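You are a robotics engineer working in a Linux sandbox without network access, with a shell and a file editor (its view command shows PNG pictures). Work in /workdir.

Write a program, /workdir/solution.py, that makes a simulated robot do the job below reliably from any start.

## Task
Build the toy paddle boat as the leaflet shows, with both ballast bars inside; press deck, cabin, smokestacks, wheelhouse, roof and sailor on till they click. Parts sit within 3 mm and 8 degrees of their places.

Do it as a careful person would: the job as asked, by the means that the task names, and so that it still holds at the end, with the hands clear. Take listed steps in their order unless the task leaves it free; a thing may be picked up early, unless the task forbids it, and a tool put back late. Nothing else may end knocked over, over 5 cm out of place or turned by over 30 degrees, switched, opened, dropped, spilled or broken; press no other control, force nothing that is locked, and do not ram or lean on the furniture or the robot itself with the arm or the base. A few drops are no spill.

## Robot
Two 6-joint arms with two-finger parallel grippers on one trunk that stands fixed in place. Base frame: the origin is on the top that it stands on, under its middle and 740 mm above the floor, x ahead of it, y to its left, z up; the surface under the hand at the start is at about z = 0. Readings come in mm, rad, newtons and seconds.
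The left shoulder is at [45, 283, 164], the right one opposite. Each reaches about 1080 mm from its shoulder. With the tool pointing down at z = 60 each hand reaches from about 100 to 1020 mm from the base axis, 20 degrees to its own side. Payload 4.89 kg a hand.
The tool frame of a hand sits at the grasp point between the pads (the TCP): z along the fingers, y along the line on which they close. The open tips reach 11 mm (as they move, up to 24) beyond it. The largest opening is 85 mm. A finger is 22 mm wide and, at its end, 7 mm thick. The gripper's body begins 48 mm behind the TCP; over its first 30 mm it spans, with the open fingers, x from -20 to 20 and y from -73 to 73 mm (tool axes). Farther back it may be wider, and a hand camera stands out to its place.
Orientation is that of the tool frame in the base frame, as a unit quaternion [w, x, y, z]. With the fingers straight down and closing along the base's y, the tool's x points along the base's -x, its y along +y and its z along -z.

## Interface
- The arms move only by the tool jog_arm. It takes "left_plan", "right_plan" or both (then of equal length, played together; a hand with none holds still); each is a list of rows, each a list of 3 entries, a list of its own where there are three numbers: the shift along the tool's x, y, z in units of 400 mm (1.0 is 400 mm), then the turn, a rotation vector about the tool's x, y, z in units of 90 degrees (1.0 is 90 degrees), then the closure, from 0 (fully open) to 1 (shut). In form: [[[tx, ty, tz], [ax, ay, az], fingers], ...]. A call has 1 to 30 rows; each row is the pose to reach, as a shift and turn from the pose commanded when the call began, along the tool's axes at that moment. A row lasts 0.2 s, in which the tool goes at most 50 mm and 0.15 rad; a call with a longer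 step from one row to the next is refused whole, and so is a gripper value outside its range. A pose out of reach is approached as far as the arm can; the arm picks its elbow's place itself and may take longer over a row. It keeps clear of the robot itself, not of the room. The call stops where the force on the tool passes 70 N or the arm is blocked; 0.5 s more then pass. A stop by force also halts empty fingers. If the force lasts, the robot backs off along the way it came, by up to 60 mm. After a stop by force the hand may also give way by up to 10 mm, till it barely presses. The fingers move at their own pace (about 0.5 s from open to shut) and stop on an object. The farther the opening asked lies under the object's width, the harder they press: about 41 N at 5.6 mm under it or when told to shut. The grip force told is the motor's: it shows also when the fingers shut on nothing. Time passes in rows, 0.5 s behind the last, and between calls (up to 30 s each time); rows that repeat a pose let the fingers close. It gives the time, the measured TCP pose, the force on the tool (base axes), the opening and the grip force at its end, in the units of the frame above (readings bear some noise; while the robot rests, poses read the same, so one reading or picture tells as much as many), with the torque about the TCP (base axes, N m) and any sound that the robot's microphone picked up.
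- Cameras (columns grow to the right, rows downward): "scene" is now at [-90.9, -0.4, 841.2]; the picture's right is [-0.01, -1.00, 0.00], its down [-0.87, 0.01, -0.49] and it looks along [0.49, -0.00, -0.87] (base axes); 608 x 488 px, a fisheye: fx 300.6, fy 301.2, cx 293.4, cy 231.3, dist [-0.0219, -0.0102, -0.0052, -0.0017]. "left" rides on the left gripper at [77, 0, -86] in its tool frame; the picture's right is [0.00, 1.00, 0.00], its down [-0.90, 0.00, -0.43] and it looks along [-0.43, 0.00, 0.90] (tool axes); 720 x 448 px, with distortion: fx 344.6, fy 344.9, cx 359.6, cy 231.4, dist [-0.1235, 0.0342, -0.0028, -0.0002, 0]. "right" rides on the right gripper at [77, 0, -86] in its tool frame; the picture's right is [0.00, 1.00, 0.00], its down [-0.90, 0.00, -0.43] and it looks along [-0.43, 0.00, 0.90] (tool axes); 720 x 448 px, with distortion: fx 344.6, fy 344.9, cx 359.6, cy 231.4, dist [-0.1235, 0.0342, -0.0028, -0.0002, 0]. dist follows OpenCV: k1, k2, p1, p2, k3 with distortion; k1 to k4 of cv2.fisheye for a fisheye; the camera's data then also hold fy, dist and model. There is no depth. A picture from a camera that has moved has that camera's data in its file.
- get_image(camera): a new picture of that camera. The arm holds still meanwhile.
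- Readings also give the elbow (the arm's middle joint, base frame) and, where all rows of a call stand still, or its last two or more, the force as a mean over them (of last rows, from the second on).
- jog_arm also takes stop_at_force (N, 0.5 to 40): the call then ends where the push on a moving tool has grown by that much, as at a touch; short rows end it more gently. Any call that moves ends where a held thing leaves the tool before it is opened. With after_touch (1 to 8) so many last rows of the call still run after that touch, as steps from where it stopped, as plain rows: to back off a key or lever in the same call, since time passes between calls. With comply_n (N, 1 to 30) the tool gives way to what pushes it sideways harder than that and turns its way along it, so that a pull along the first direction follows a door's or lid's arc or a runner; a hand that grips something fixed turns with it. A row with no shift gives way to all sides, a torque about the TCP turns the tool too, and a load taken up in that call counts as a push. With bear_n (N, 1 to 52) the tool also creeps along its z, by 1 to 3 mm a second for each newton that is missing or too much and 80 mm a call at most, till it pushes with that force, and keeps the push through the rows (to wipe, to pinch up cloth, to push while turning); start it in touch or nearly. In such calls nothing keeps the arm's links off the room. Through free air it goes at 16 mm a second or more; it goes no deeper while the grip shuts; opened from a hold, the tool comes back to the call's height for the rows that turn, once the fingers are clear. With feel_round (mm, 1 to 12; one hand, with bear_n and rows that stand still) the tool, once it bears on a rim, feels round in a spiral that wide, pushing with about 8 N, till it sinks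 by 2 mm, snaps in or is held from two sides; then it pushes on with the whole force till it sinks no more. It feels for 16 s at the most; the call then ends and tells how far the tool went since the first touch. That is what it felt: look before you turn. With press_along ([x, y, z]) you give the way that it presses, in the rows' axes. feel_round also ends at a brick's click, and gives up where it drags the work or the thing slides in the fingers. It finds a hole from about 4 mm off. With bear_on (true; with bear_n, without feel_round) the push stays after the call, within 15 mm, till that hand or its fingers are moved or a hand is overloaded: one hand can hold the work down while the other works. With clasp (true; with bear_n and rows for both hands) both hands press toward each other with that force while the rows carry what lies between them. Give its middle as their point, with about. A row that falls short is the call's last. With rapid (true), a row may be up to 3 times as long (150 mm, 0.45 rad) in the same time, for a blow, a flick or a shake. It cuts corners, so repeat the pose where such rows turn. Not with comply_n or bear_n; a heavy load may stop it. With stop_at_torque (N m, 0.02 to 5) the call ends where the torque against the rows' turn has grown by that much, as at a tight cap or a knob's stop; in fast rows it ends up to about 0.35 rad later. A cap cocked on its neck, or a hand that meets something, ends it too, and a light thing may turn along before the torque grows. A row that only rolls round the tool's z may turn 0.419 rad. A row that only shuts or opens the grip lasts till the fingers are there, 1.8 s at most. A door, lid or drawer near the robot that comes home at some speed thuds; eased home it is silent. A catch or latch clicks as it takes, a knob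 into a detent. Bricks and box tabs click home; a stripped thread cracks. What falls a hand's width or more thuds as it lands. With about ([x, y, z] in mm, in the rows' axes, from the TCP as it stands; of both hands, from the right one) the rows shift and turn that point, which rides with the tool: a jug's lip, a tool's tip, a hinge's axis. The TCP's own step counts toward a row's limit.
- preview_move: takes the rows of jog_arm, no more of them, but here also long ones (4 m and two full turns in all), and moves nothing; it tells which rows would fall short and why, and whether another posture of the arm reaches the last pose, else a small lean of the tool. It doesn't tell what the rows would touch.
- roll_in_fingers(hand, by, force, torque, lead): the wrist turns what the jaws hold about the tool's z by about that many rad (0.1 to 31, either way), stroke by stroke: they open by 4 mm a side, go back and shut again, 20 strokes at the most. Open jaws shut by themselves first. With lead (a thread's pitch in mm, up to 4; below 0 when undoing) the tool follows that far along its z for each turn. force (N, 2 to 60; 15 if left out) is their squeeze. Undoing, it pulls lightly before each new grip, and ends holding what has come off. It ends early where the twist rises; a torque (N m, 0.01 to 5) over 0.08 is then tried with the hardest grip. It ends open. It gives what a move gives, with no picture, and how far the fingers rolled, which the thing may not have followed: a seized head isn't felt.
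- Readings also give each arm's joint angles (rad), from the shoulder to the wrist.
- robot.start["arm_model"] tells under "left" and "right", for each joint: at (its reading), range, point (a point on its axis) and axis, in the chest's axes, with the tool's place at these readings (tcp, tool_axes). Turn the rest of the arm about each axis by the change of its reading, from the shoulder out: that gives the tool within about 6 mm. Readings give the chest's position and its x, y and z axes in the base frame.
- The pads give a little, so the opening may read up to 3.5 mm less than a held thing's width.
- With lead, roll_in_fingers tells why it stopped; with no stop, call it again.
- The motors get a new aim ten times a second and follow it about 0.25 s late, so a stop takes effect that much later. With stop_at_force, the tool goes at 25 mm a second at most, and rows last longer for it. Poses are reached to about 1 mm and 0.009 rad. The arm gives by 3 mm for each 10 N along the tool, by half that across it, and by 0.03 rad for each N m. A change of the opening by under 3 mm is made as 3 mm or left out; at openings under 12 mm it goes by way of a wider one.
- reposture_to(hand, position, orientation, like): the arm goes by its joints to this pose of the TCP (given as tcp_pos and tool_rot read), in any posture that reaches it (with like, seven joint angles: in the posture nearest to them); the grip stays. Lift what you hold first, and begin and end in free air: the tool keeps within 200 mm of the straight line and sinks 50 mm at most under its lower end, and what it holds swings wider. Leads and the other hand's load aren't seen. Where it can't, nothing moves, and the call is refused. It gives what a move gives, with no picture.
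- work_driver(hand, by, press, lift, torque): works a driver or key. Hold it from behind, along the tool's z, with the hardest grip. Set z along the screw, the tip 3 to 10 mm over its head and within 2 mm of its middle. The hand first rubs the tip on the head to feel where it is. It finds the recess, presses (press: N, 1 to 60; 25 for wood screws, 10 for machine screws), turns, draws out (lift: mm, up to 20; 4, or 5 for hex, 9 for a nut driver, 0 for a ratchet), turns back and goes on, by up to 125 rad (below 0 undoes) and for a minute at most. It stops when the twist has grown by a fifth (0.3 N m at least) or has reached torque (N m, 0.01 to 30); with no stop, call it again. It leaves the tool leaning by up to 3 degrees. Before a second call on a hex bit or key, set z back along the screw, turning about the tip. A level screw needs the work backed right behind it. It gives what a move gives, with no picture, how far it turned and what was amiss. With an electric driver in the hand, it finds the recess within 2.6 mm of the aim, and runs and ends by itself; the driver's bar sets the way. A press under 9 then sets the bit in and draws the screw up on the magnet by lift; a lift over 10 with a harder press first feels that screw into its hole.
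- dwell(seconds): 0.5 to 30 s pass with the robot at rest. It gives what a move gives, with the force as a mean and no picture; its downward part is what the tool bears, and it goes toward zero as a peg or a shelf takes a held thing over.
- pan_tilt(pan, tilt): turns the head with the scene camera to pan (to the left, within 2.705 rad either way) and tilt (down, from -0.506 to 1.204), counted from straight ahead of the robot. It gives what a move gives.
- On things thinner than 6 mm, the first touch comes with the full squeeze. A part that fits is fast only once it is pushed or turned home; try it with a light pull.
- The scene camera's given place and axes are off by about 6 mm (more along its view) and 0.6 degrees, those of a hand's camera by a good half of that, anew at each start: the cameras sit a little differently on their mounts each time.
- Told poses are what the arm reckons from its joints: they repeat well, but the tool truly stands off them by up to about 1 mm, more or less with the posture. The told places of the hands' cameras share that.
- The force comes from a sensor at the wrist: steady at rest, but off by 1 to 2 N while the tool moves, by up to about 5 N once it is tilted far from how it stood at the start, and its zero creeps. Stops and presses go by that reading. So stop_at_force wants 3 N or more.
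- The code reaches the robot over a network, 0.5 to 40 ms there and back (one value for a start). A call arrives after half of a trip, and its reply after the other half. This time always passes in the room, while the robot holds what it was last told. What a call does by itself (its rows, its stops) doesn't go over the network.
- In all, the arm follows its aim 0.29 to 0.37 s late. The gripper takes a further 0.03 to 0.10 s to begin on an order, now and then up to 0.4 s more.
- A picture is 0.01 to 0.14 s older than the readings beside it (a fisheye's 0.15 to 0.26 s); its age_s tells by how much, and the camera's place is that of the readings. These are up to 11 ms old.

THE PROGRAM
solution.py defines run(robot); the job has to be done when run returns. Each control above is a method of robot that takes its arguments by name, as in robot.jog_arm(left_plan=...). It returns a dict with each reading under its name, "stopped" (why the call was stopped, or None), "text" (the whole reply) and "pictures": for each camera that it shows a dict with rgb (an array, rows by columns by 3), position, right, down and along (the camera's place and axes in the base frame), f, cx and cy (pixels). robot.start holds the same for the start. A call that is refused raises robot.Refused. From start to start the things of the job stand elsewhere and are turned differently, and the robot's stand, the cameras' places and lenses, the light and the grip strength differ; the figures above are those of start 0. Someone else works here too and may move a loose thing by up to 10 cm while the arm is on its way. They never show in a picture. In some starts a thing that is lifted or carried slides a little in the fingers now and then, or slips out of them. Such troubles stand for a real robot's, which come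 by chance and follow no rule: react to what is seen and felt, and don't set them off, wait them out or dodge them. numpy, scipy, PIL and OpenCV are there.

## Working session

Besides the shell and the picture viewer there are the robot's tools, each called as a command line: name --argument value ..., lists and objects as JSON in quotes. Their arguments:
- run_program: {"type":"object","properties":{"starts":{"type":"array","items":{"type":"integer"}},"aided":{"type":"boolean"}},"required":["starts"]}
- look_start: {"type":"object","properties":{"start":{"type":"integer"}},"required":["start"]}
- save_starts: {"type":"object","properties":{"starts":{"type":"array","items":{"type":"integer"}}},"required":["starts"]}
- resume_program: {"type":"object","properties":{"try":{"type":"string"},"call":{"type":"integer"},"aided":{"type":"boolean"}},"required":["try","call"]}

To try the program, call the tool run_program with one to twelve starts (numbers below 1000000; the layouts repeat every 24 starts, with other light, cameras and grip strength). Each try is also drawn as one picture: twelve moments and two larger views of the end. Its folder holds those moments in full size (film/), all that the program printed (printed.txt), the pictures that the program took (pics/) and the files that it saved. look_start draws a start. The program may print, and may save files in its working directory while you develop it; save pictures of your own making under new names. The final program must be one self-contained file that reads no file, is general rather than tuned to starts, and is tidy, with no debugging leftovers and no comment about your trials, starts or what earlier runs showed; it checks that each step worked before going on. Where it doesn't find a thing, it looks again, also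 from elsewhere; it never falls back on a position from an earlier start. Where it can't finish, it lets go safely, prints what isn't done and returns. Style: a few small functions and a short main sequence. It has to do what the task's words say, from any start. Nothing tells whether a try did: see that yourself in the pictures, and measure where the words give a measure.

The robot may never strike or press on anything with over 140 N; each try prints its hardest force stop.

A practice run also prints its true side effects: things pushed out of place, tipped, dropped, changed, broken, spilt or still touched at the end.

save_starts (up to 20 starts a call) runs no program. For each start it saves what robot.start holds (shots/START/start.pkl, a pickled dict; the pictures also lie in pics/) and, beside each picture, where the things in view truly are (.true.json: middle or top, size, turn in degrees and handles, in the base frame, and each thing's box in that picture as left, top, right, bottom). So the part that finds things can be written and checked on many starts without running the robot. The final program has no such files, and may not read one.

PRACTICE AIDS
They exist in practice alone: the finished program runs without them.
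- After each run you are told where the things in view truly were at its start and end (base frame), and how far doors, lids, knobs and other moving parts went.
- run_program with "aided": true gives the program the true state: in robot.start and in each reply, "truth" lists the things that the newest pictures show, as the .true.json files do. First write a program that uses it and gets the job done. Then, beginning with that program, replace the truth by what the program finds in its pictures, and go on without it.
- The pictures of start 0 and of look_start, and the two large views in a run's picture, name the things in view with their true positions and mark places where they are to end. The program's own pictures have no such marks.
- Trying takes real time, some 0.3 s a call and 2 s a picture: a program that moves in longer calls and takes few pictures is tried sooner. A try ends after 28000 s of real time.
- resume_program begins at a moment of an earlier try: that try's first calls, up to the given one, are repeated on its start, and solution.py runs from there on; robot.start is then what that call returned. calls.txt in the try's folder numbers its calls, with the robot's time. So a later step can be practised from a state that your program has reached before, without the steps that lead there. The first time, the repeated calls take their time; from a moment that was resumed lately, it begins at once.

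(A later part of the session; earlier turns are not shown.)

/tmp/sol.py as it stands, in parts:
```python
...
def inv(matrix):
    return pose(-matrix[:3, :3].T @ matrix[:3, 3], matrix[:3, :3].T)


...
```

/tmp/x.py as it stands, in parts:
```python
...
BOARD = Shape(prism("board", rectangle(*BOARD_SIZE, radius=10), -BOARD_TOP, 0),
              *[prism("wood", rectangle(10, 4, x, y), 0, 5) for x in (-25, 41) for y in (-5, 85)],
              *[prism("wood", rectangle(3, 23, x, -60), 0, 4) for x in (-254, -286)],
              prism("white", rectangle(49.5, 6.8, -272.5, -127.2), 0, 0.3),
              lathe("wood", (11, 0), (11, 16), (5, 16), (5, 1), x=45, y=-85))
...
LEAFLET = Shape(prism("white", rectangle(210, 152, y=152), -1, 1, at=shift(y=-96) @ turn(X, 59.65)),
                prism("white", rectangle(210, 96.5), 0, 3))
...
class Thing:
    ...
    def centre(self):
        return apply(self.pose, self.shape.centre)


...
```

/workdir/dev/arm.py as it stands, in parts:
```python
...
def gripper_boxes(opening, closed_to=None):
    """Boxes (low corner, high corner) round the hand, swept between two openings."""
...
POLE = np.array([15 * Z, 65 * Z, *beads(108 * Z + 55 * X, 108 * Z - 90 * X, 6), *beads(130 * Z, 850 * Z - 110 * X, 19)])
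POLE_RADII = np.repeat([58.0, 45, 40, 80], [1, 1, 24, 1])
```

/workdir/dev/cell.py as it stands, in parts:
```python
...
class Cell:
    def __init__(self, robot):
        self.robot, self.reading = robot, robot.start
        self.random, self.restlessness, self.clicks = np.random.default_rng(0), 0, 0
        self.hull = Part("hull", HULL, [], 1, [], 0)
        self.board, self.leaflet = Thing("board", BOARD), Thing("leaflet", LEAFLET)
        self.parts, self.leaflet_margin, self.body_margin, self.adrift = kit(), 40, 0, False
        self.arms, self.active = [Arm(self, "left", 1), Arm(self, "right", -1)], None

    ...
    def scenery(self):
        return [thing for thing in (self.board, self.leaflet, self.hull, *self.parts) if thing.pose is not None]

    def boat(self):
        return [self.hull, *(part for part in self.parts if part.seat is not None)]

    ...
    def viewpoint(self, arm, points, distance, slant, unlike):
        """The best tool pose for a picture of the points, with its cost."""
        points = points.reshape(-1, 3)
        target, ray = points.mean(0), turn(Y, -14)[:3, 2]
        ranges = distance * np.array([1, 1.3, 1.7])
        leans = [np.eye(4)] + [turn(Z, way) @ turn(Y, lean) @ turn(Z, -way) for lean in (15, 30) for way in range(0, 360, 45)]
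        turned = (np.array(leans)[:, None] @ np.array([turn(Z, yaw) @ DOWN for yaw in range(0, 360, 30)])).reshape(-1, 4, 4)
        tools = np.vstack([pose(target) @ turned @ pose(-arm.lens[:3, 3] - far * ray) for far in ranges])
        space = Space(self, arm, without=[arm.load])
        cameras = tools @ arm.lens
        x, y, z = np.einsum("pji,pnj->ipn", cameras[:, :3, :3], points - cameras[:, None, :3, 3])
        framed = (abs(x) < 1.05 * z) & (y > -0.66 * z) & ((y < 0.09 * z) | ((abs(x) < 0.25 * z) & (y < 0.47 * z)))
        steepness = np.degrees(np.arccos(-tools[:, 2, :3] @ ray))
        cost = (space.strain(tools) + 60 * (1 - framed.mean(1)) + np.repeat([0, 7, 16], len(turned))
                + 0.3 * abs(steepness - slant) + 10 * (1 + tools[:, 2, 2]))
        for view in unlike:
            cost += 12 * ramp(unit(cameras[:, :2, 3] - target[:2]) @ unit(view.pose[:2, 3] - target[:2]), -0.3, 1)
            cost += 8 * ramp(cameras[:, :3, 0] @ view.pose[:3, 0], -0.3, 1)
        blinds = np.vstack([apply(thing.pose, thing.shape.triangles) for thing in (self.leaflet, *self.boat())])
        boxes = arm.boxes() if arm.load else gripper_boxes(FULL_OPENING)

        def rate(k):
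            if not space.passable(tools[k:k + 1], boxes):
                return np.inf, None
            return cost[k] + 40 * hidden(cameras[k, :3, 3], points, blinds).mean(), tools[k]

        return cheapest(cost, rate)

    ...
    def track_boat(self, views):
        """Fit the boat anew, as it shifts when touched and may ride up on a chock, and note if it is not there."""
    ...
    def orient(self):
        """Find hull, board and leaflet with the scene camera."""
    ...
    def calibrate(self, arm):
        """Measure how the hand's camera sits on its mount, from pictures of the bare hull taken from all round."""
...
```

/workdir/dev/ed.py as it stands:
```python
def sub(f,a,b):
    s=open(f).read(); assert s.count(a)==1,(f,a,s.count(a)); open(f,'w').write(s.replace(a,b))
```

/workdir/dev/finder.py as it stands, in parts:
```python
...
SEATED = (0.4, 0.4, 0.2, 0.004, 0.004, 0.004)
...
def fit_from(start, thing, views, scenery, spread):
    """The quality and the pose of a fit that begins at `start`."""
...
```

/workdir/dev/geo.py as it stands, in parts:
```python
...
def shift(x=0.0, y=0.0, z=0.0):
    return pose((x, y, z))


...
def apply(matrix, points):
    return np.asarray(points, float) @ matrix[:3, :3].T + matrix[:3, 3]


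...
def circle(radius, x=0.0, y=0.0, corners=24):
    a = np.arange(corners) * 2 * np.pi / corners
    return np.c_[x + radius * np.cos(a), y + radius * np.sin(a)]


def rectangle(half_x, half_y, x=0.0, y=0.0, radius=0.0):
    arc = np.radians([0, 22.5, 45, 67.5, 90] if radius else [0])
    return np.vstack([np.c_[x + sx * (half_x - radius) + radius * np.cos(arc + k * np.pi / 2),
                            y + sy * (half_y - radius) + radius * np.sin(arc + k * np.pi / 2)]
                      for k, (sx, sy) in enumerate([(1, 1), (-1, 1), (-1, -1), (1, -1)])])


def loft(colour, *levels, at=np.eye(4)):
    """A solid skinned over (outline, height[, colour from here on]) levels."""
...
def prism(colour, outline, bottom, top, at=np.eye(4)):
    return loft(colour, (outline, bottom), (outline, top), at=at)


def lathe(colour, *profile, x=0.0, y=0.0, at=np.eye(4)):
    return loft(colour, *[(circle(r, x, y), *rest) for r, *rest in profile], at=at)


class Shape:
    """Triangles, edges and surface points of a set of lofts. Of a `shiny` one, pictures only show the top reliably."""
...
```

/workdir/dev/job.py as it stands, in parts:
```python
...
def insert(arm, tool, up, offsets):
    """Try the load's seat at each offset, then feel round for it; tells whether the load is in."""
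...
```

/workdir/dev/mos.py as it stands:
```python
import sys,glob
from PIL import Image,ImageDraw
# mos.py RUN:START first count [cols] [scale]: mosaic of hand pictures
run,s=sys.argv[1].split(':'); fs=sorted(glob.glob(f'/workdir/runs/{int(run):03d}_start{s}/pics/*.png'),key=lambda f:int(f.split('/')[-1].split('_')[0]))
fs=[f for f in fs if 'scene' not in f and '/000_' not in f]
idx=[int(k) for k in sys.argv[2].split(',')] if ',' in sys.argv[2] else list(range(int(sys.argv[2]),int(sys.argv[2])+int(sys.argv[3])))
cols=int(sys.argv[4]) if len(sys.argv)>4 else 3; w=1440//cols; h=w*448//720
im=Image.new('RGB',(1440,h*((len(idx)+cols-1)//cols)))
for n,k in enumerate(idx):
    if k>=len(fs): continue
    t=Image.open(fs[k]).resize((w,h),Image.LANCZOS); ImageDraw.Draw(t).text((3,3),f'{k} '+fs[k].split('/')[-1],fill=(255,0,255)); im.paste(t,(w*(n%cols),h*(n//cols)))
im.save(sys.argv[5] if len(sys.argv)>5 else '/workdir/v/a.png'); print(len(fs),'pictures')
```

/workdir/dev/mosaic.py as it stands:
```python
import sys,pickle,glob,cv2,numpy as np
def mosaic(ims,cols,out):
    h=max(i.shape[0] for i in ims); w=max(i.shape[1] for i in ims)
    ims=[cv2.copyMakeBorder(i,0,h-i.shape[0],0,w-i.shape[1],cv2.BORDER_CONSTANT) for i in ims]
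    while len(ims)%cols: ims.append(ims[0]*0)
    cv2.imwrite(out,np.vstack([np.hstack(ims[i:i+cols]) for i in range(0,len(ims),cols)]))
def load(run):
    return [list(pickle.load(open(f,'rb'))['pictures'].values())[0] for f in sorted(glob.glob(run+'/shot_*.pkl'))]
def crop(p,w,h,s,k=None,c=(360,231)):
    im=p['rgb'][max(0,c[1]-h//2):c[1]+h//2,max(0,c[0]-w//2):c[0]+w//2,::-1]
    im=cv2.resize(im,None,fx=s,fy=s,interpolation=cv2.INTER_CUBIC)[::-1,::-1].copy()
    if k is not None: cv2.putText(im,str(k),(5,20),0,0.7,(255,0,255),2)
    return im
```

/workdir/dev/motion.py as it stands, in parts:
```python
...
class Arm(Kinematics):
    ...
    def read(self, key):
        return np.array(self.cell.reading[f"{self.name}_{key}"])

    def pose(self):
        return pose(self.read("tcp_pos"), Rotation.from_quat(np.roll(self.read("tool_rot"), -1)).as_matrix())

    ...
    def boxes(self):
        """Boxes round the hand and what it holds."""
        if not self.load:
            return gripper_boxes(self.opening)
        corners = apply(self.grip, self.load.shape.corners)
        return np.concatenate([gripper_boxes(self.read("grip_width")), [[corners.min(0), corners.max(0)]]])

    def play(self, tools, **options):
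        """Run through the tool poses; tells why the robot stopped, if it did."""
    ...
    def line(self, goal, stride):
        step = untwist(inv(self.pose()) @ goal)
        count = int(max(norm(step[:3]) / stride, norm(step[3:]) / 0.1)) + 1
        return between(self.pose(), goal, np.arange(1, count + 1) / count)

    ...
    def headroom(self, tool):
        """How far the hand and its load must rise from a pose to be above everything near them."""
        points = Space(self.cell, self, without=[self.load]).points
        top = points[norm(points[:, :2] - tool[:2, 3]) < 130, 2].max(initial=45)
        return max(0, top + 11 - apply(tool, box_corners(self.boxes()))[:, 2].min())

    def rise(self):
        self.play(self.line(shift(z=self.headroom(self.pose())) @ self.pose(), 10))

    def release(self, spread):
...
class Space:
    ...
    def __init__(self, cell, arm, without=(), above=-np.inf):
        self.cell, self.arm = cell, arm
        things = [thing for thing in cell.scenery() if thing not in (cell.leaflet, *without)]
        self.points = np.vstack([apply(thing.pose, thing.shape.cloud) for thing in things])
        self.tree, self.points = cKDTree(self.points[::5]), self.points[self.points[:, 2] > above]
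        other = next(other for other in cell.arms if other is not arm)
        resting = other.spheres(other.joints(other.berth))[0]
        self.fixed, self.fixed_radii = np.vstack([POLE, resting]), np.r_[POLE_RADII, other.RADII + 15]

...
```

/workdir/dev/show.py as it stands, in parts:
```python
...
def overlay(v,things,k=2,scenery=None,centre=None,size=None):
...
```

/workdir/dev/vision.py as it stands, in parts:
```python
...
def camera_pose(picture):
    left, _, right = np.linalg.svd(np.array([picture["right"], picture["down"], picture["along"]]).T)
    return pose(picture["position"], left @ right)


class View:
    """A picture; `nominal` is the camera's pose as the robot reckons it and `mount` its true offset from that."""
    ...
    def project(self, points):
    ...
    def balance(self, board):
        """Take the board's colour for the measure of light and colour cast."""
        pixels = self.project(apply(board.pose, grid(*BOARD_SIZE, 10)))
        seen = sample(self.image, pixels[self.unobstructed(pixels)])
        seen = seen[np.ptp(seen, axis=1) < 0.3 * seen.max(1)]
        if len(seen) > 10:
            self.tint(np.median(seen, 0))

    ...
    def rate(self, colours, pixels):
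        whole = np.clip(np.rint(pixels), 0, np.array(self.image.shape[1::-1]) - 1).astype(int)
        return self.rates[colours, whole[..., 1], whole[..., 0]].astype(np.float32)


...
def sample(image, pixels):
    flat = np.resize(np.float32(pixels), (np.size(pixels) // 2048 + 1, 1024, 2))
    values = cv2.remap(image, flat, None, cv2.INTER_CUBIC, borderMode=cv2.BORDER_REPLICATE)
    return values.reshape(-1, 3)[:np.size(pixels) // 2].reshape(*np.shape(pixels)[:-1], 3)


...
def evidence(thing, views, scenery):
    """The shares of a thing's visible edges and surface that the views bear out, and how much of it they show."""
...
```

View /workdir/v/a.png

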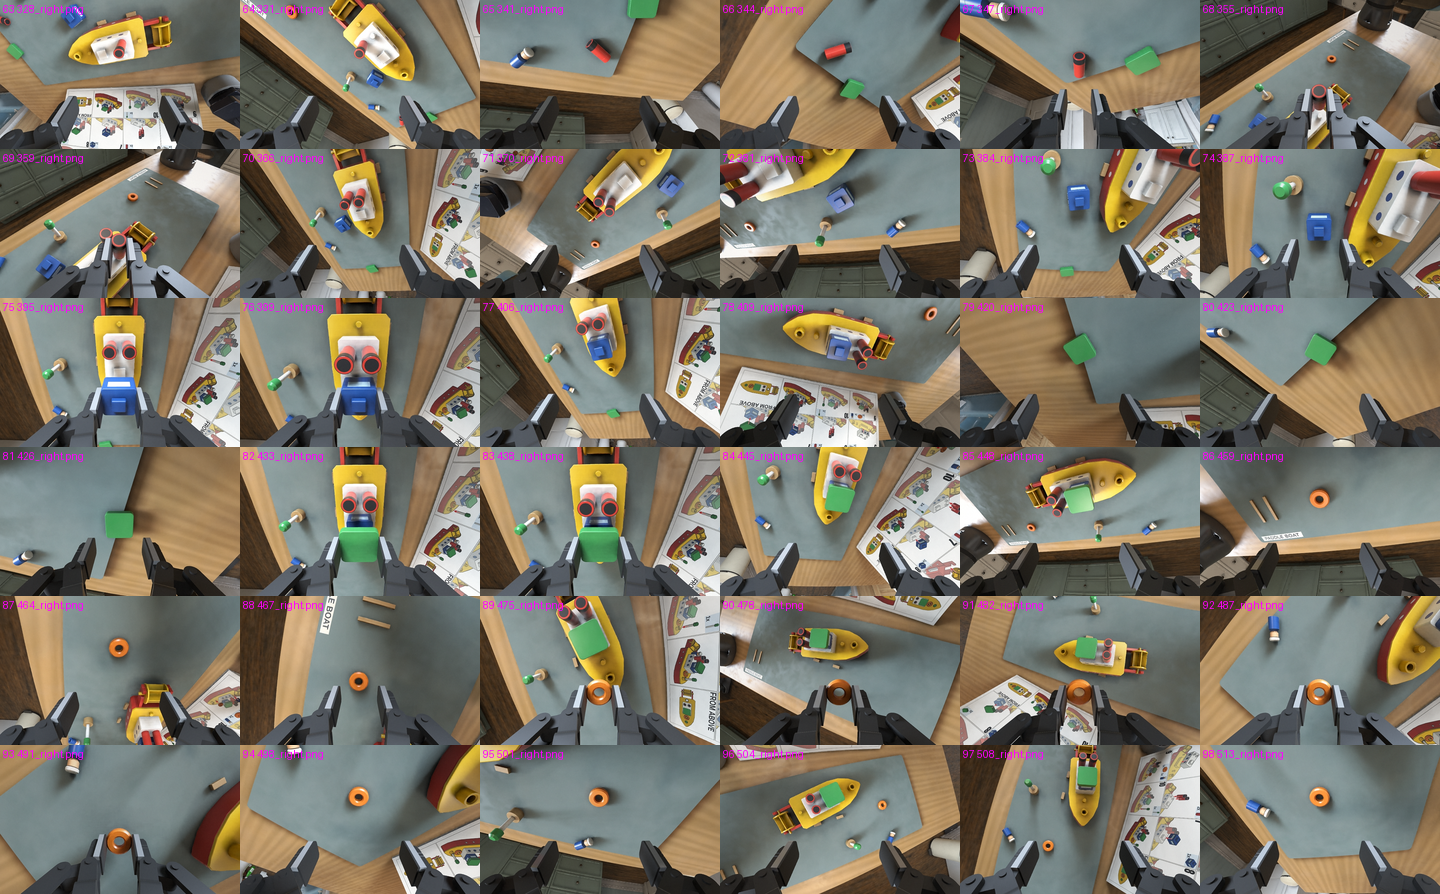

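```bash
cd /workdir && cat > solution.py <<'EOF'
def run(robot):
    s = robot.start
    print([l for l in s["text"].split("\n") if not l.startswith(("left_", "chest", "head", "right_joint", "right_elbow", "right joints"))], s["stopped"])
EOF
awk '{ if ($4=="get_image") {n++; t="P" n-2} else t=substr($4,1,1); if (n>=85 && n<=92) printf "%s:%s:%s ", $1,$2,t}' runs/033_start117/calls.txt; echo; echo 60; python dev/mos.py 33:117 84,85,86,87,88,89 3 3 v/a.png
```

```text
393:816.4:P83 394:818.4:j 395:821.6:j 396:822.6:j 397:823.9:j 398:825.6:j 399:826.6:d 400:826.6:P84 401:833.4:j 402:834.4:d 403:834.4:P85 404:841.0:j 405:842.5:j 406:844.7:j 407:846.2:j 408:847.6:j 409:849.1:j 410:850.5:j 411:851.6:j 412:854.5:j 413:855.5:d 414:855.6:P86 415:862.6:j 416:863.5:j 417:864.5:d 418:864.5:P87 419:870.5:j 420:871.5:d 421:871.5:P88 422:875.8:j 423:877.5:j 424:879.4:j 425:881.3:j 426:884.5:j 427:885.4:j 428:886.4:d 429:886.4:P89 430:891.1:j 431:892.1:d 432:892.1:P90 433:899.0:j 434:902.3:j 435:903.3:d 
60
145 pictures
```

View /workdir/v/a.png

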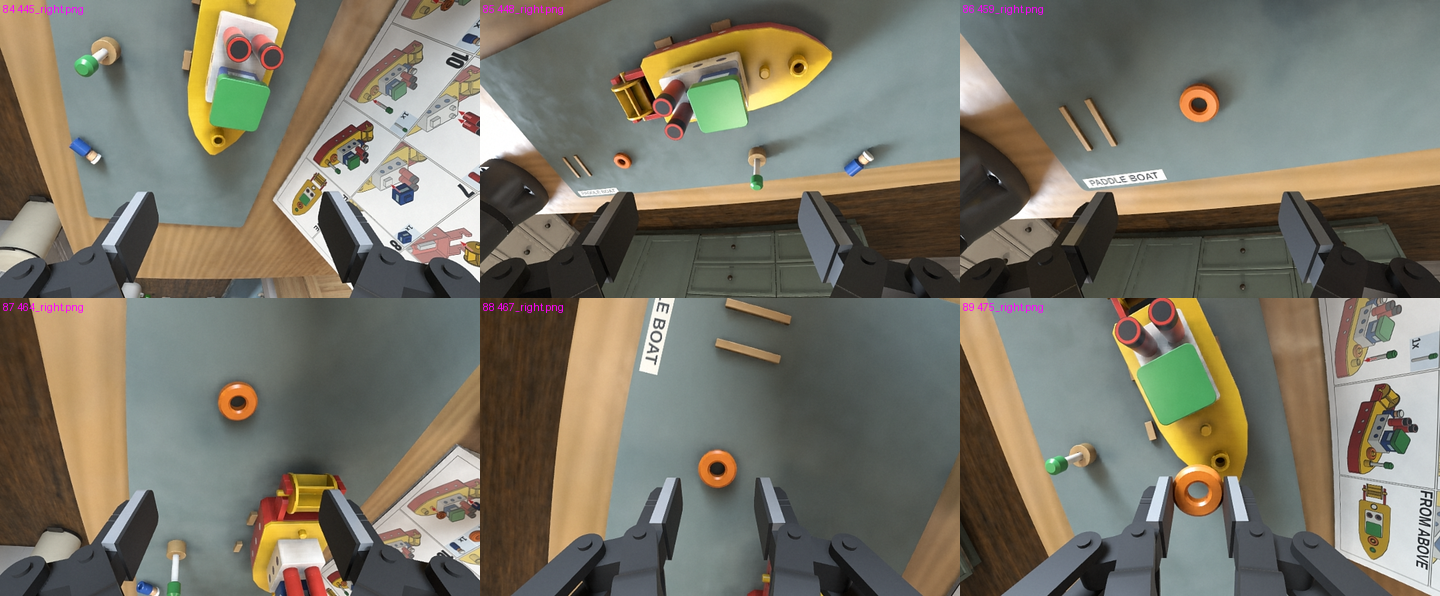

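resume_program --try "033_start117" --call 410

```text
start 117: the program ran to its end; ended at 851 s after 0 calls; force stops 0; side effects: pb roof is still touched; picture: runs/034_start117/film.png
truly, at the start (base frame, mm): steel ballast bar middle [246.0, -116.0, 16.0], turned -85.0 degrees; steel ballast bar middle [325.0, -102.0, 16.0], turned 28.0 degrees; paddle wheel middle [198.0, -241.0, 28.0], turned 45.0 degrees; toy life ring middle [272.0, -167.0, 14.0], turned -175.0 degrees; boat mast middle [438.0, -35.0, 42.0], turned 45.0 degrees; boat deck middle [132.0, -102.0, 22.0], turned 45.0 degrees; boat cabin middle [445.0, 251.0, 27.0], turned 118.0 degrees; boat smokestack middle [402.0, -96.0, 17.0], turned 15.0 degrees; boat smokestack middle [615.0, 140.0, 17.0], turned -166.0 degrees; boat wheelhouse middle [436.0, 33.0, 25.0], turned -27.0 degrees; wheelhouse roof middle [586.0, 226.0, 14.0], turned 61.0 degrees; toy sailor middle [559.0, 35.0, 18.0], turned 92.0 degrees; paddle boat hull middle [333.0, 36.0, 25.0], turned 45.0 degrees; paddle boat leaflet middle [178.0, 236.0, 133.0], turned 39.0 degrees; paddle boat work board middle [346.0, -7.0, 13.0], turned 45.0 degrees
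truly, at the end (base frame, mm): steel ballast bar middle [316.0, 19.0, 20.0], turned 45.0 degrees; paddle wheel middle [265.0, -33.0, 33.0], turned 45.0 degrees; toy life ring middle [272.0, -167.0, 14.0], turned -175.0 degrees; boat mast middle [439.0, -35.0, 42.0], turned 45.0 degrees; boat deck middle [351.0, 54.0, 48.0], turned 45.0 degrees; boat cabin middle [332.0, 35.0, 63.0], turned 45.0 degrees; boat smokestack middle [325.0, 11.0, 93.0], turned -48.0 degrees; boat smokestack middle [309.0, 28.0, 93.0], turned 78.0 degrees; boat wheelhouse middle [346.0, 49.0, 89.0], turned -45.0 degrees; wheelhouse roof middle [346.0, 49.0, 103.0], turned 135.0 degrees; toy sailor middle [558.0, 35.0, 18.0], turned -179.0 degrees; paddle boat hull middle [335.0, 38.0, 25.0], turned 45.0 degrees; paddle boat work board middle [347.0, -7.0, 13.0], turned 45.0 degrees; paddle boat leaflet middle [178.0, 236.0, 133.0], turned 39.0 degrees
['t: 850.5', 'right_tcp_pos: [345.5, 48.8, 131.5]', 'right_tool_rot: [0.001, 0.608, 0.794, 0.001]', 'right_force: [-5.6, -3.4, 31.3]', 'right_mean force: [-4.83, -3.32, 29.34]', 'right_moment: [-0.11, 0.09, 0.02]', 'right_grip_width: 0.0', 'right_grasp_force: 28.3', 'heard: snap'] None
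```

```bash
cd /workdir; cat solution.py
```

```text
def run(robot):
    s = robot.start
    print([l for l in s["text"].split("\n") if not l.startswith(("left_", "chest", "head", "right_joint", "right_elbow", "right joints"))], s["stopped"])
```

resume_program --try "033_start117" --call 411

```text
start 117: the program ran to its end; ended at 852 s after 0 calls; force stops 0; side effects: none; picture: runs/035_start117/film.png
truly, at the start (base frame, mm): steel ballast bar middle [246.0, -116.0, 16.0], turned -85.0 degrees; steel ballast bar middle [325.0, -102.0, 16.0], turned 28.0 degrees; paddle wheel middle [198.0, -241.0, 28.0], turned 45.0 degrees; toy life ring middle [272.0, -167.0, 14.0], turned -175.0 degrees; boat mast middle [438.0, -35.0, 42.0], turned 45.0 degrees; boat deck middle [132.0, -102.0, 22.0], turned 45.0 degrees; boat cabin middle [445.0, 251.0, 27.0], turned 118.0 degrees; boat smokestack middle [402.0, -96.0, 17.0], turned 15.0 degrees; boat smokestack middle [615.0, 140.0, 17.0], turned -166.0 degrees; boat wheelhouse middle [436.0, 33.0, 25.0], turned -27.0 degrees; wheelhouse roof middle [586.0, 226.0, 14.0], turned 61.0 degrees; toy sailor middle [559.0, 35.0, 18.0], turned 92.0 degrees; paddle boat hull middle [333.0, 36.0, 25.0], turned 45.0 degrees; paddle boat leaflet middle [178.0, 236.0, 133.0], turned 39.0 degrees; paddle boat work board middle [346.0, -7.0, 13.0], turned 45.0 degrees
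truly, at the end (base frame, mm): paddle wheel middle [265.0, -33.0, 33.0], turned 46.0 degrees; toy life ring middle [272.0, -167.0, 14.0], turned -175.0 degrees; boat mast middle [439.0, -35.0, 42.0], turned 45.0 degrees; boat deck middle [351.0, 54.0, 49.0], turned 45.0 degrees; boat cabin middle [332.0, 35.0, 63.0], turned 45.0 degrees; boat smokestack middle [325.0, 11.0, 93.0], turned -48.0 degrees; boat smokestack middle [309.0, 28.0, 93.0], turned 78.0 degrees; boat wheelhouse middle [346.0, 49.0, 89.0], turned -45.0 degrees; wheelhouse roof middle [346.0, 49.0, 103.0], turned 135.0 degrees; toy sailor middle [558.0, 35.0, 18.0], turned -179.0 degrees; paddle boat hull middle [335.0, 38.0, 25.0], turned 45.0 degrees; paddle boat work board middle [347.0, -7.0, 13.0], turned 45.0 degrees; paddle boat leaflet middle [178.0, 236.0, 133.0], turned 39.0 degrees
['t: 851.6', 'right_tcp_pos: [344.7, 47.7, 135.0]', 'right_tool_rot: [0.001, 0.608, 0.794, -0.001]', 'right_force: [-0.4, -0.4, 0.2]', 'right_moment: [0.06, -0.05, 0.01]', 'right_grip_width: 0.0', 'right_grasp_force: 31.5'] None
```

resume_program --try "033_start117" --call 412

```text
start 117: the program ran to its end; ended at 855 s after 0 calls; force stops 0; side effects: none; picture: runs/036_start117/film.png
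truly, at the start (base frame, mm): steel ballast bar middle [246.0, -116.0, 16.0], turned -85.0 degrees; steel ballast bar middle [325.0, -102.0, 16.0], turned 28.0 degrees; paddle wheel middle [198.0, -241.0, 28.0], turned 45.0 degrees; toy life ring middle [272.0, -167.0, 14.0], turned -175.0 degrees; boat mast middle [438.0, -35.0, 42.0], turned 45.0 degrees; boat deck middle [132.0, -102.0, 22.0], turned 45.0 degrees; boat cabin middle [445.0, 251.0, 27.0], turned 118.0 degrees; boat smokestack middle [402.0, -96.0, 17.0], turned 15.0 degrees; boat smokestack middle [615.0, 140.0, 17.0], turned -166.0 degrees; boat wheelhouse middle [436.0, 33.0, 25.0], turned -27.0 degrees; wheelhouse roof middle [586.0, 226.0, 14.0], turned 61.0 degrees; toy sailor middle [559.0, 35.0, 18.0], turned 92.0 degrees; paddle boat hull middle [333.0, 36.0, 25.0], turned 45.0 degrees; paddle boat leaflet middle [178.0, 236.0, 133.0], turned 39.0 degrees; paddle boat work board middle [346.0, -7.0, 13.0], turned 45.0 degrees
truly, at the end (base frame, mm): paddle wheel middle [259.0, -59.0, 35.0], turned 52.0 degrees; toy life ring middle [272.0, -167.0, 14.0], turned -175.0 degrees; boat deck middle [328.0, 42.0, 52.0], turned 55.0 degrees; boat cabin middle [314.0, 19.0, 67.0], turned 55.0 degrees; boat smokestack middle [312.0, -7.0, 96.0], turned -39.0 degrees; boat smokestack middle [293.0, 6.0, 97.0], turned 88.0 degrees; boat wheelhouse middle [326.0, 34.0, 92.0], turned -35.0 degrees; wheelhouse roof middle [327.0, 33.0, 107.0], turned 145.0 degrees; toy sailor middle [558.0, 35.0, 18.0], turned -179.0 degrees; paddle boat work board middle [347.0, -7.0, 13.0], turned 45.0 degrees; paddle boat hull middle [314.0, 25.0, 29.0], turned 55.0 degrees; paddle boat leaflet middle [178.0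, 236.0, 133.0], turned 39.0 degrees
['t: 854.5', 'right_tcp_pos: [288.5, -174.8, 104.8]', 'right_tool_rot: [0.066, 0.496, 0.858, -0.112]', 'right_force: [0.0, -0.1, -0.1]', 'right_moment: [0.01, 0.0, 0.02]', 'right_grip_width: 85.2', 'right_grasp_force: 0.0'] None
```

```bash
cd /workdir; grep -h -A2 "bear_n" runs/032_start7[2356]/log.txt | grep -A2 "snap" | grep -v "^--" | cut -c1-150 | awk 'NR<=40'
```

```text
    #189 [480s,231M] jog_arm r4 {'bear_n': 25} t=426 [560.  -78.9  81.5] F=[-4.2 -1.1 22.9] w=0.0 g=21.9 heard: snap
pressed deck True
    #190 [482s,231M] jog_arm r3  t=428 [559.3 -78.9 100.6] F=[-0.5 -0.3 -0.6] w=0.0 g=25.0 
    #229 [579s,231M] jog_arm l4 {'bear_n': 18} t=521 [561.2 -97.4  96.9] F=[-4.3  3.2 16.8] w=0.0 g=22.3 heard: snap
pressed cabin True
    #230 [581s,231M] jog_arm l3  t=522 [561.3 -97.2 108.9] F=[-0.2 -0.4  0.5] w=0.0 g=25.3 
    #266 [664s,231M] jog_arm l4 {'bear_n': 18} t=597 [ 549.4 -115.6  137.1] F=[-3.2  3.7 18.7] w=0.0 g=22.0 heard: snap
pressed smokestack True
    #267 [666s,231M] jog_arm l2  t=598 [ 549.2 -115.7  140.9] F=[-0.1 -0.3 -0.3] w=0.0 g=26.0 
    #319 [800s,231M] jog_arm l4 {'bear_n': 25} t=711 [ 572.4 -116.2  137. ] F=[-3.3  4.  24.6] w=0.0 g=22.1 heard: snap
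pressed smokestack True
    #320 [803s,231M] jog_arm l2  t=712 [ 572.1 -115.9  137.4] F=[0.7 1.  1.3] w=0.0 g=24.6 
    #356 [884s,231M] jog_arm l4 {'bear_n': 18} t=784 [560.7 -75.4 128.2] F=[-5.6  3.5 18.1] w=0.0 g=22.1 heard: snap
pressed wheelhouse True
    #357 [886s,231M] jog_arm l3  t=785 [561.2 -75.1 140.7] F=[-0.5  0.9 -0.1] w=0.0 g=25.1 
    #392 [962s,231M] jog_arm l4 {'bear_n': 25} t=850 [561.5 -74.6 131.8] F=[-6.4  4.  23.8] w=0.0 g=21.9 heard: snap
pressed roof True
    #393 [964s,231M] jog_arm l2  t=852 [561.1 -74.5 137.2] F=[-0.1 -0.4  1. ] w=0.0 g=24.4 
    #186 [477s,231M] jog_arm r4 {'bear_n': 25} t=412 [560.1 -79.6  81.8] F=[-2.6 -2.2 24.9] w=0.0 g=27.0 heard: snap
pressed deck True
    #187 [479s,231M] jog_arm r3  t=413 [559.4 -79.5  99.3] F=[ 0.  -0.4 -0.7] w=0.0 g=26.3 
    #221 [569s,231M] jog_arm r4 {'bear_n': 18} t=484 [559.6 -97.   97.1] F=[-3.4 -1.4 14.8] w=0.0 g=27.3 heard: snap
pressed cabin True
    #222 [571s,231M] jog_arm r3  t=485 [559.5 -97.  111.3] F=[ 0.5 -0.1 -0.1] w=0.0 g=29.5 
    #260 [706s,231M] jog_arm r4 {'bear_n': 18} t=576 [ 550.4 -114.9  137. ] F=[-0.6  0.5 17.8] w=0.0 g=26.9 heard: snap
pressed smokestack True
    #261 [708s,231M] jog_arm r2  t=577 [ 549.4 -115.3  141.1] F=[ 0.7  0.  -0.2] w=0.0 g=30.1 
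    #296 [801s,231M] jog_arm r4 {'bear_n': 12} t=654 [ 572.4 -114.8  137.1] F=[-2.1 -0.7 12. ] w=0.0 g=27.0 heard: snap
pressed smokestack True
    #297 [803s,231M] jog_arm r2  t=655 [ 572.4 -114.9  145. ] F=[-0.2  0.2 -0.1] w=0.0 g=29.7 
    #332 [884s,231M] jog_arm r4 {'bear_n': 25} t=720 [561.1 -73.9 127.9] F=[-6.  -2.9 24.8] w=0.0 g=27.1 heard: snap
pressed wheelhouse True
    #333 [886s,231M] jog_arm r3  t=722 [560.9 -73.7 137.4] F=[ 0.9 -0.2 -0.4] w=0.0 g=29.5 
    #371 [983s,231M] jog_arm l4 {'bear_n': 18} t=807 [560.4 -74.6 131.9] F=[-3.9  4.  17.9] w=0.0 g=26.9 heard: snap
pressed roof True
    #372 [984s,231M] jog_arm l2  t=808 [560.2 -74.4 140.7] F=[-0.5  1.2  0. ] w=0.0 g=29.6 
    #183 [458s,236M] jog_arm r4 {'bear_n': 18} t=404 [560.4 -80.1  81.6] F=[-5.2 -1.8 15.7] w=0.0 g=26.0 heard: snap
pressed deck True
    #184 [461s,236M] jog_arm r3  t=405 [560.4 -80.1 104.2] F=[-0.5  1.4 -0.7] w=0.0 g=28.9 
    #220 [547s,236M] jog_arm r4 {'bear_n': 25} t=478 [560.2 -97.3  96.9] F=[-7.1 -2.3 24.6] w=0.0 g=25.9 heard: snap
```

```bash
cd /workdir && python - <<'EOF'
import sys; sys.path.insert(0,'dev')
from ed import sub
sub('dev/motion.py', '''        self.play(self.line(shift(z=self.headroom(self.pose())) @ self.pose(), 10))
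''', '''        """Go straight up till clear. After a press, part of the first move only takes the push off."""
        for _ in range(3):
            if (height := self.headroom(self.pose())) > 1.5:
                self.play(self.line(shift(z=height) @ self.pose(), 10))
''')
sub('dev/motion.py', '''        """Boxes round the hand and what it holds."""
        if not self.load:
            return gripper_boxes(self.opening)
''', '''        """Boxes round the hand and what it holds; empty fingers may still be on their way to the opening asked."""
        if not self.load:
            return gripper_boxes(*sorted([self.opening, self.read("grip_width")], reverse=True))
''')
sub('dev/motion.py', "if thing not in (cell.leaflet, *without)]", "if thing not in (cell.leaflet, cell.stand, *without)]")
sub('dev/cell.py', '''Thing("board", BOARD), Thing("leaflet", LEAFLET)''', '''Thing("board", BOARD), Thing("leaflet", LEAFLET)
        self.stand = Thing("stand", STAND, np.eye(4))''')
sub('dev/cell.py', "(self.board, self.leaflet, self.hull, *self.parts) if thing.pose", "(self.board, self.leaflet, self.stand, self.hull, *self.parts) if thing.pose")
sub('dev/cell.py', "for thing in (self.leaflet, *self.boat())])", "for thing in (self.leaflet, self.stand, *self.boat())])")
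sub('dev/arm.py', "POLE_RADII = np.repeat([58.0, 45, 40, 80], [1, 1, 24, 1])\n", '''POLE_RADII = np.repeat([58.0, 45, 40, 80], [1, 1, 24, 1])
STAND = Shape(lathe("black", (52, 0), (52, 105)), prism("black", rectangle(105, 42, x=-20), 90, 125),
              loft("black", (circle(25, corners=8), 125), (circle(25, x=-60, corners=8), 520)),
              *[lathe("black", (80, 0), (65, 100), (65, 230), x=45, y=y) for y in (283, -283)])
''')
EOF
head -8 dev/arm.py; cat dev/show.py | head -40; dev/lg 28:71 | sed -n 20,40p | cut -c1-170
```

```text
from geo import *

# ---------------------------------------------------------------- the arms

UPPER_ARM, FOREARM, WRIST, HAND, SIDESTEP = 425.0, 392.0, 100.0, 242.0, 134.0
FULL_OPENING = 85.0
DOWN = pose(rotation=np.diag([-1.0, 1.0, -1.0]))

from vision import *
from mosaic import mosaic
np.set_printoptions(precision=2, suppress=True, linewidth=160)
def overlay(v,things,k=2,scenery=None,centre=None,size=None):
    im=cv2.resize(np.uint8(np.clip(v.image[:,:,::-1],0,255)),None,fx=k,fy=k,interpolation=cv2.INTER_CUBIC)
    for t in things:
        if t.pose is None: continue
        p,_,_,_,o=trace(v,t,things if scenery is None else scenery,2)
        for u,s in zip(v.project(p),o): cv2.circle(im,tuple(np.round(((u+.5)*k-.5)*16).astype(int)),10,(255,255,0) if s else (255,0,255),-1,cv2.LINE_AA,4)
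    if centre is not None:
        c=(v.project(np.array(centre,float))*k); im=cv2.getRectSubPix(im,size,(float(c[0]),float(c[1])))
    return im
#27 P7 left view [558.56 -67.89 15.47] [0.75 1. 0.92]
#27  rms [0.14]
#27 left calib [ 1.29 -2.13 4.47 3.71 3.5 0.59] [557.39 -66.96 9. ] 89.8
#31 P8 left view [562.13 -68.66 9.62] [0.74 1. 0.95]
#31  rms [0.14 0.22]
#31 left calib [ 0.6 -0.06 6.26 4.02 3.52 -0.27] [559.74 -67.75 9. ] 89.95
#34 P9 left view [559.51 -67.52 9.48] [0.76 1. 0.94]
#34  rms [0.17 0.26 0.27]
#34 left calib [ 0.79 -0.09 6.51 4.35 1.92 4.29] [559.76 -67.71 9. ] 89.68
#38 P10 left view [560.23 -67.52 8.84] [0.71 0.99 0.96]
#38  rms [0.23 0.27 0.35 0.4 ]
#38 left calib [ 0.55 -0.57 6.26 2.53 2.72 3.86] [559.9 -67.61 9. ] 89.76
#40 P11 left view [560.03 -67.64 8.87] [0.71 0.99 0.96]
#40  rms [0.27 0.27 0.37 0.36 0.35]
#40 left calib [ 0.6 -0.5 6.24 2.8 2.25 4.83] [559.9 -67.61 9. ] 89.73
#40  rms [0.18 0.16 0.31 0.27 0.27]
#49 P12 P13 P14 survey deck 0.75 ERR [ 0.3 -0.7 -0.1] yaw -0.3
#49 survey cabin 0.49 ERR [-1.1 0.6 -5.3] yaw 0.5
#49 survey paddle wheel 0.66 ERR [0.4 1.1 0.1]
#49 survey wheelhouse 0.73 ERR [ 0.8 -1.6 0.3] yaw -0.5
#49 survey roof 0.81 ERR [ 0.6 -1.6 1. ] yaw 0.9
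```

```bash
cd /workdir && cat > dev/offl.py <<'EOF'
"""Rebuild views of an unlogged run from its pics folder."""
import os,sys
os.environ['OMP_NUM_THREADS']=os.environ['OPENBLAS_NUM_THREADS']='1'
sys.path.insert(0,'/workdir/dev')
import glob,json,pickle
from PIL import Image
import job
from job import *
from show import overlay
from mosaic import mosaic
def load(f):
    p=json.load(open(f[:-3]+'json')); p['rgb']=np.array(Image.open(f).convert('RGB')); return p
class Run:
    def __init__(s,name):
        run,st=name.split(':'); fs=sorted(glob.glob(f'/workdir/runs/{int(run):03d}_start{st}/pics/*.png'),key=lambda f:int(f.split('/')[-1].split('_')[0]))
        scene=load([f for f in fs if 'scene' in f][1]); s.fs=[f for f in fs if 'scene' not in f and '/000_' not in f]
        start=pickle.load(open('/workdir/shots/55/start.pkl','rb'))
        class R:
            class Refused(Exception): pass
            def __init__(r): r.start=start
            def pan_tilt(r,**k): return {**start,'text':''}
            dwell=pan_tilt
            def get_image(r,camera): return {'pictures':{'scene':scene}}
        c=s.cell=Cell(R()); c.orient(); s.k=0
        c.look=lambda *a,**k: s.next()
        for _ in range(2):
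            arm=s.arm(s.k)
            if not arm.calibrated: c.calibrate(arm)
    def arm(s,k): return s.cell.arms['right' in s.fs[k]]
    def next(s): s.k+=1; return s.view(s.k-1)
    def view(s,k):
        p=load(s.fs[k]); a=s.arm(k); nom=camera_pose(p); tool=nom@inv(a.lens)
        hand=[prism("black",rectangle(*(h-l)[:2]/2,*(h+l)[:2]/2),l[2],h[2],at=tool) for l,h in gripper_boxes(85.)+[[-.5],[.5]]]
        v=View(p,nom,a.mount,Shape(*hand).triangles); v.balance(s.cell.board); return v
EOF
cat > /tmp/r.py <<'EOF'
import sys; sys.path.insert(0,'/workdir/dev')
from offl import *
r=Run('33:97'); c=r.cell
print(r.k, c.hull.pose[:3,3])
for i,p in enumerate(c.parts):
    p.seat=[0,1,0,0,0,0,1,0,0,0,0,0][i]; p.pose=c.hull.pose@p.seats[p.seat]
ring=c.parts[9]; ims=[]
for ks in ((89,90),(97,98),(99,100),(106,107),(108,109)):
    vs=[r.view(k) for k in ks]; ring.pose=c.hull.pose@ring.seats[0]
    c.track_boat(vs)
    q=fit_from(c.hull.pose@ring.seats[0],ring,vs,c.scenery(),SEATED)[0]
    print(ks,round(q,2),[np.round(evidence(ring,[v],c.scenery()),2) for v in vs])
    for v in vs:
        ims.append(overlay(v,[ring],4,c.scenery(),ring.centre(),(280,280)))
        pts=apply(ring.pose,np.c_[circle(10.5,corners=8),np.full(8,9)]); px=sample(v.image,v.project(pts))
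        g=np.float32(px[None]); print('   ',cv2.cvtColor(g,cv2.COLOR_RGB2HSV)[0].T.round(2)[[0,2]].round().tolist(), v.rate(2,v.project(pts)).round(1))
mosaic(ims,5,'/workdir/v/a.png')
EOF
python /tmp/r.py 2>&1 | grep -v -E "view|rms|calib|boat"; rm -f log.txt
```

```text
10 [559.53 -67.24   9.  ]
Traceback (most recent call last):
  File "/tmp/r.py", line 10, in <module>
AttributeError: 'R' object has no attribute 'check'
```

View /workdir/v/a.png

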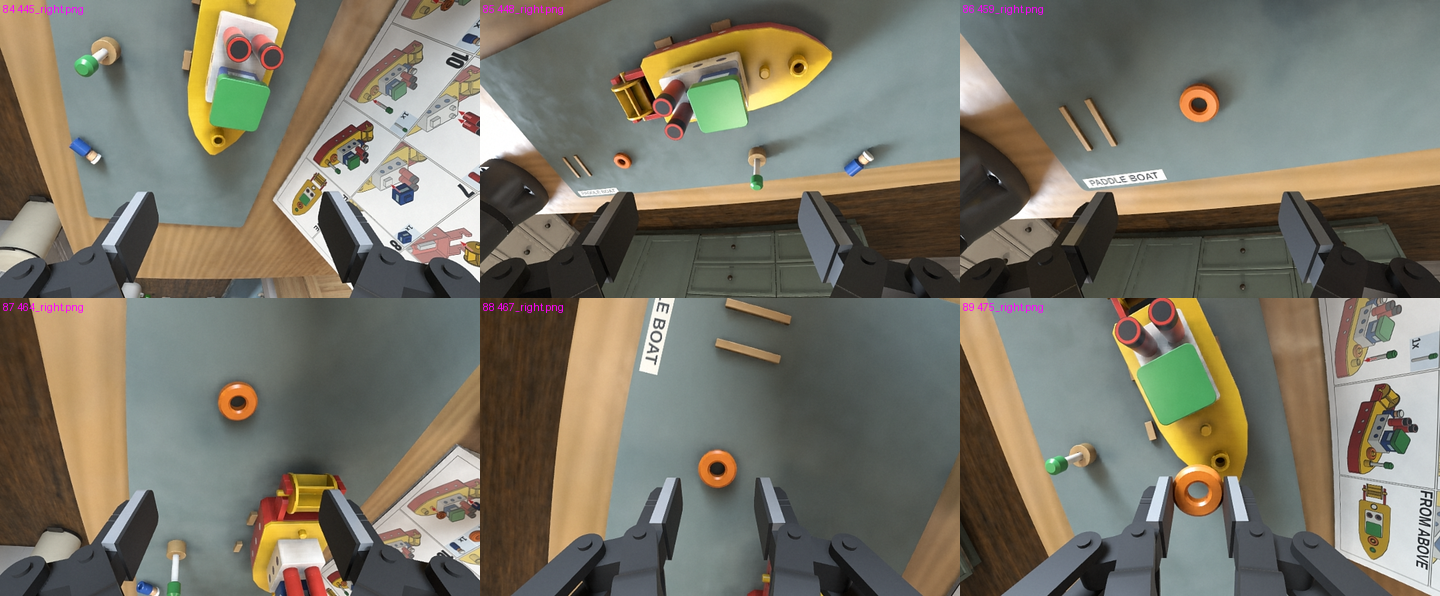

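```bash
cd /workdir && sed -i 's/            dwell=pan_tilt/            dwell=pan_tilt\n            def check(r,p): return ""/' dev/offl.py && python /tmp/r.py 2>&1 | grep -v -E "view|rms|calib|boat"; rm -f log.txt
```

```text
10 [559.53 -67.24   9.  ]
(89, 90) 0.38 [array([0.4 , 0.75, 0.37]), array([0.38, 0.69, 0.43])]
    [[27.0, 28.0, 206.0, 185.0, 220.0, 30.0, 25.0, 24.0], [145.0, 138.0, 136.0, 199.0, 118.0, 172.0, 134.0, 146.0]] [0.9 0.9 0.  0.  0.  0.  0.8 0.9]
    [[26.0, 26.0, 359.0, 200.0, 217.0, 23.0, 25.0, 25.0], [140.0, 142.0, 89.0, 178.0, 106.0, 133.0, 135.0, 138.0]] [0.8 0.8 0.  0.  0.  0.5 0.8 0.8]
(97, 98) 0.35 [array([0.48, 0.7 , 0.73]), array([0.26, 0.79, 0.72])]
    [[23.0, 22.0, 22.0, 21.0, 20.0, 21.0, 23.0, 23.0], [149.0, 142.0, 130.0, 124.0, 133.0, 142.0, 151.0, 151.0]] [0.9 0.8 0.7 0.7 0.6 0.7 0.9 0.9]
    [[23.0, 22.0, 23.0, 22.0, 20.0, 22.0, 23.0, 24.0], [123.0, 118.0, 114.0, 113.0, 110.0, 108.0, 111.0, 122.0]] [1.  0.9 0.9 0.8 0.8 0.8 0.9 1. ]
(99, 100) 0.4 [array([0.38, 0.91, 0.36]), array([0.42, 0.79, 0.63])]
    [[26.0, 26.0, 30.0, 126.0, 128.0, 128.0, 30.0, 26.0], [130.0, 126.0, 112.0, 144.0, 139.0, 140.0, 114.0, 133.0]] [1.  1.  0.9 0.  0.  0.  1.  1. ]
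    [[129.0, 29.0, 23.0, 24.0, 24.0, 24.0, 25.0, 25.0], [169.0, 129.0, 137.0, 124.0, 118.0, 130.0, 141.0, 144.0]] [0.  1.  1.  0.9 0.8 0.9 1.  1. ]
(106, 107) 0.38 [array([0.45, 0.79, 0.76]), array([0.29, 0.87, 0.72])]
    [[24.0, 24.0, 22.0, 23.0, 20.0, 22.0, 23.0, 22.0], [156.0, 153.0, 153.0, 144.0, 137.0, 152.0, 147.0, 149.0]] [1.  0.9 0.9 0.9 0.8 0.9 0.9 0.9]
    [[23.0, 24.0, 21.0, 21.0, 23.0, 23.0, 24.0, 23.0], [148.0, 137.0, 134.0, 129.0, 130.0, 136.0, 144.0, 151.0]] [1.  1.  1.  0.9 1.  1.  1.  1. ]
(108, 109) 0.44 [array([0.5 , 0.69, 0.48]), array([0.48, 0.7 , 0.46])]
    [[128.0, 123.0, 24.0, 24.0, 24.0, 24.0, 24.0, 129.0], [156.0, 157.0, 137.0, 133.0, 128.0, 130.0, 133.0, 176.0]] [0.  0.  0.9 0.8 0.8 0.8 0.9 0. ]
    [[128.0, 117.0, 23.0, 25.0, 24.0, 25.0, 24.0, 130.0], [153.0, 150.0, 131.0, 128.0, 127.0, 130.0, 130.0, 167.0]] [0.  0.  0.8 0.8 0.8 0.8 0.8 0. ]
```

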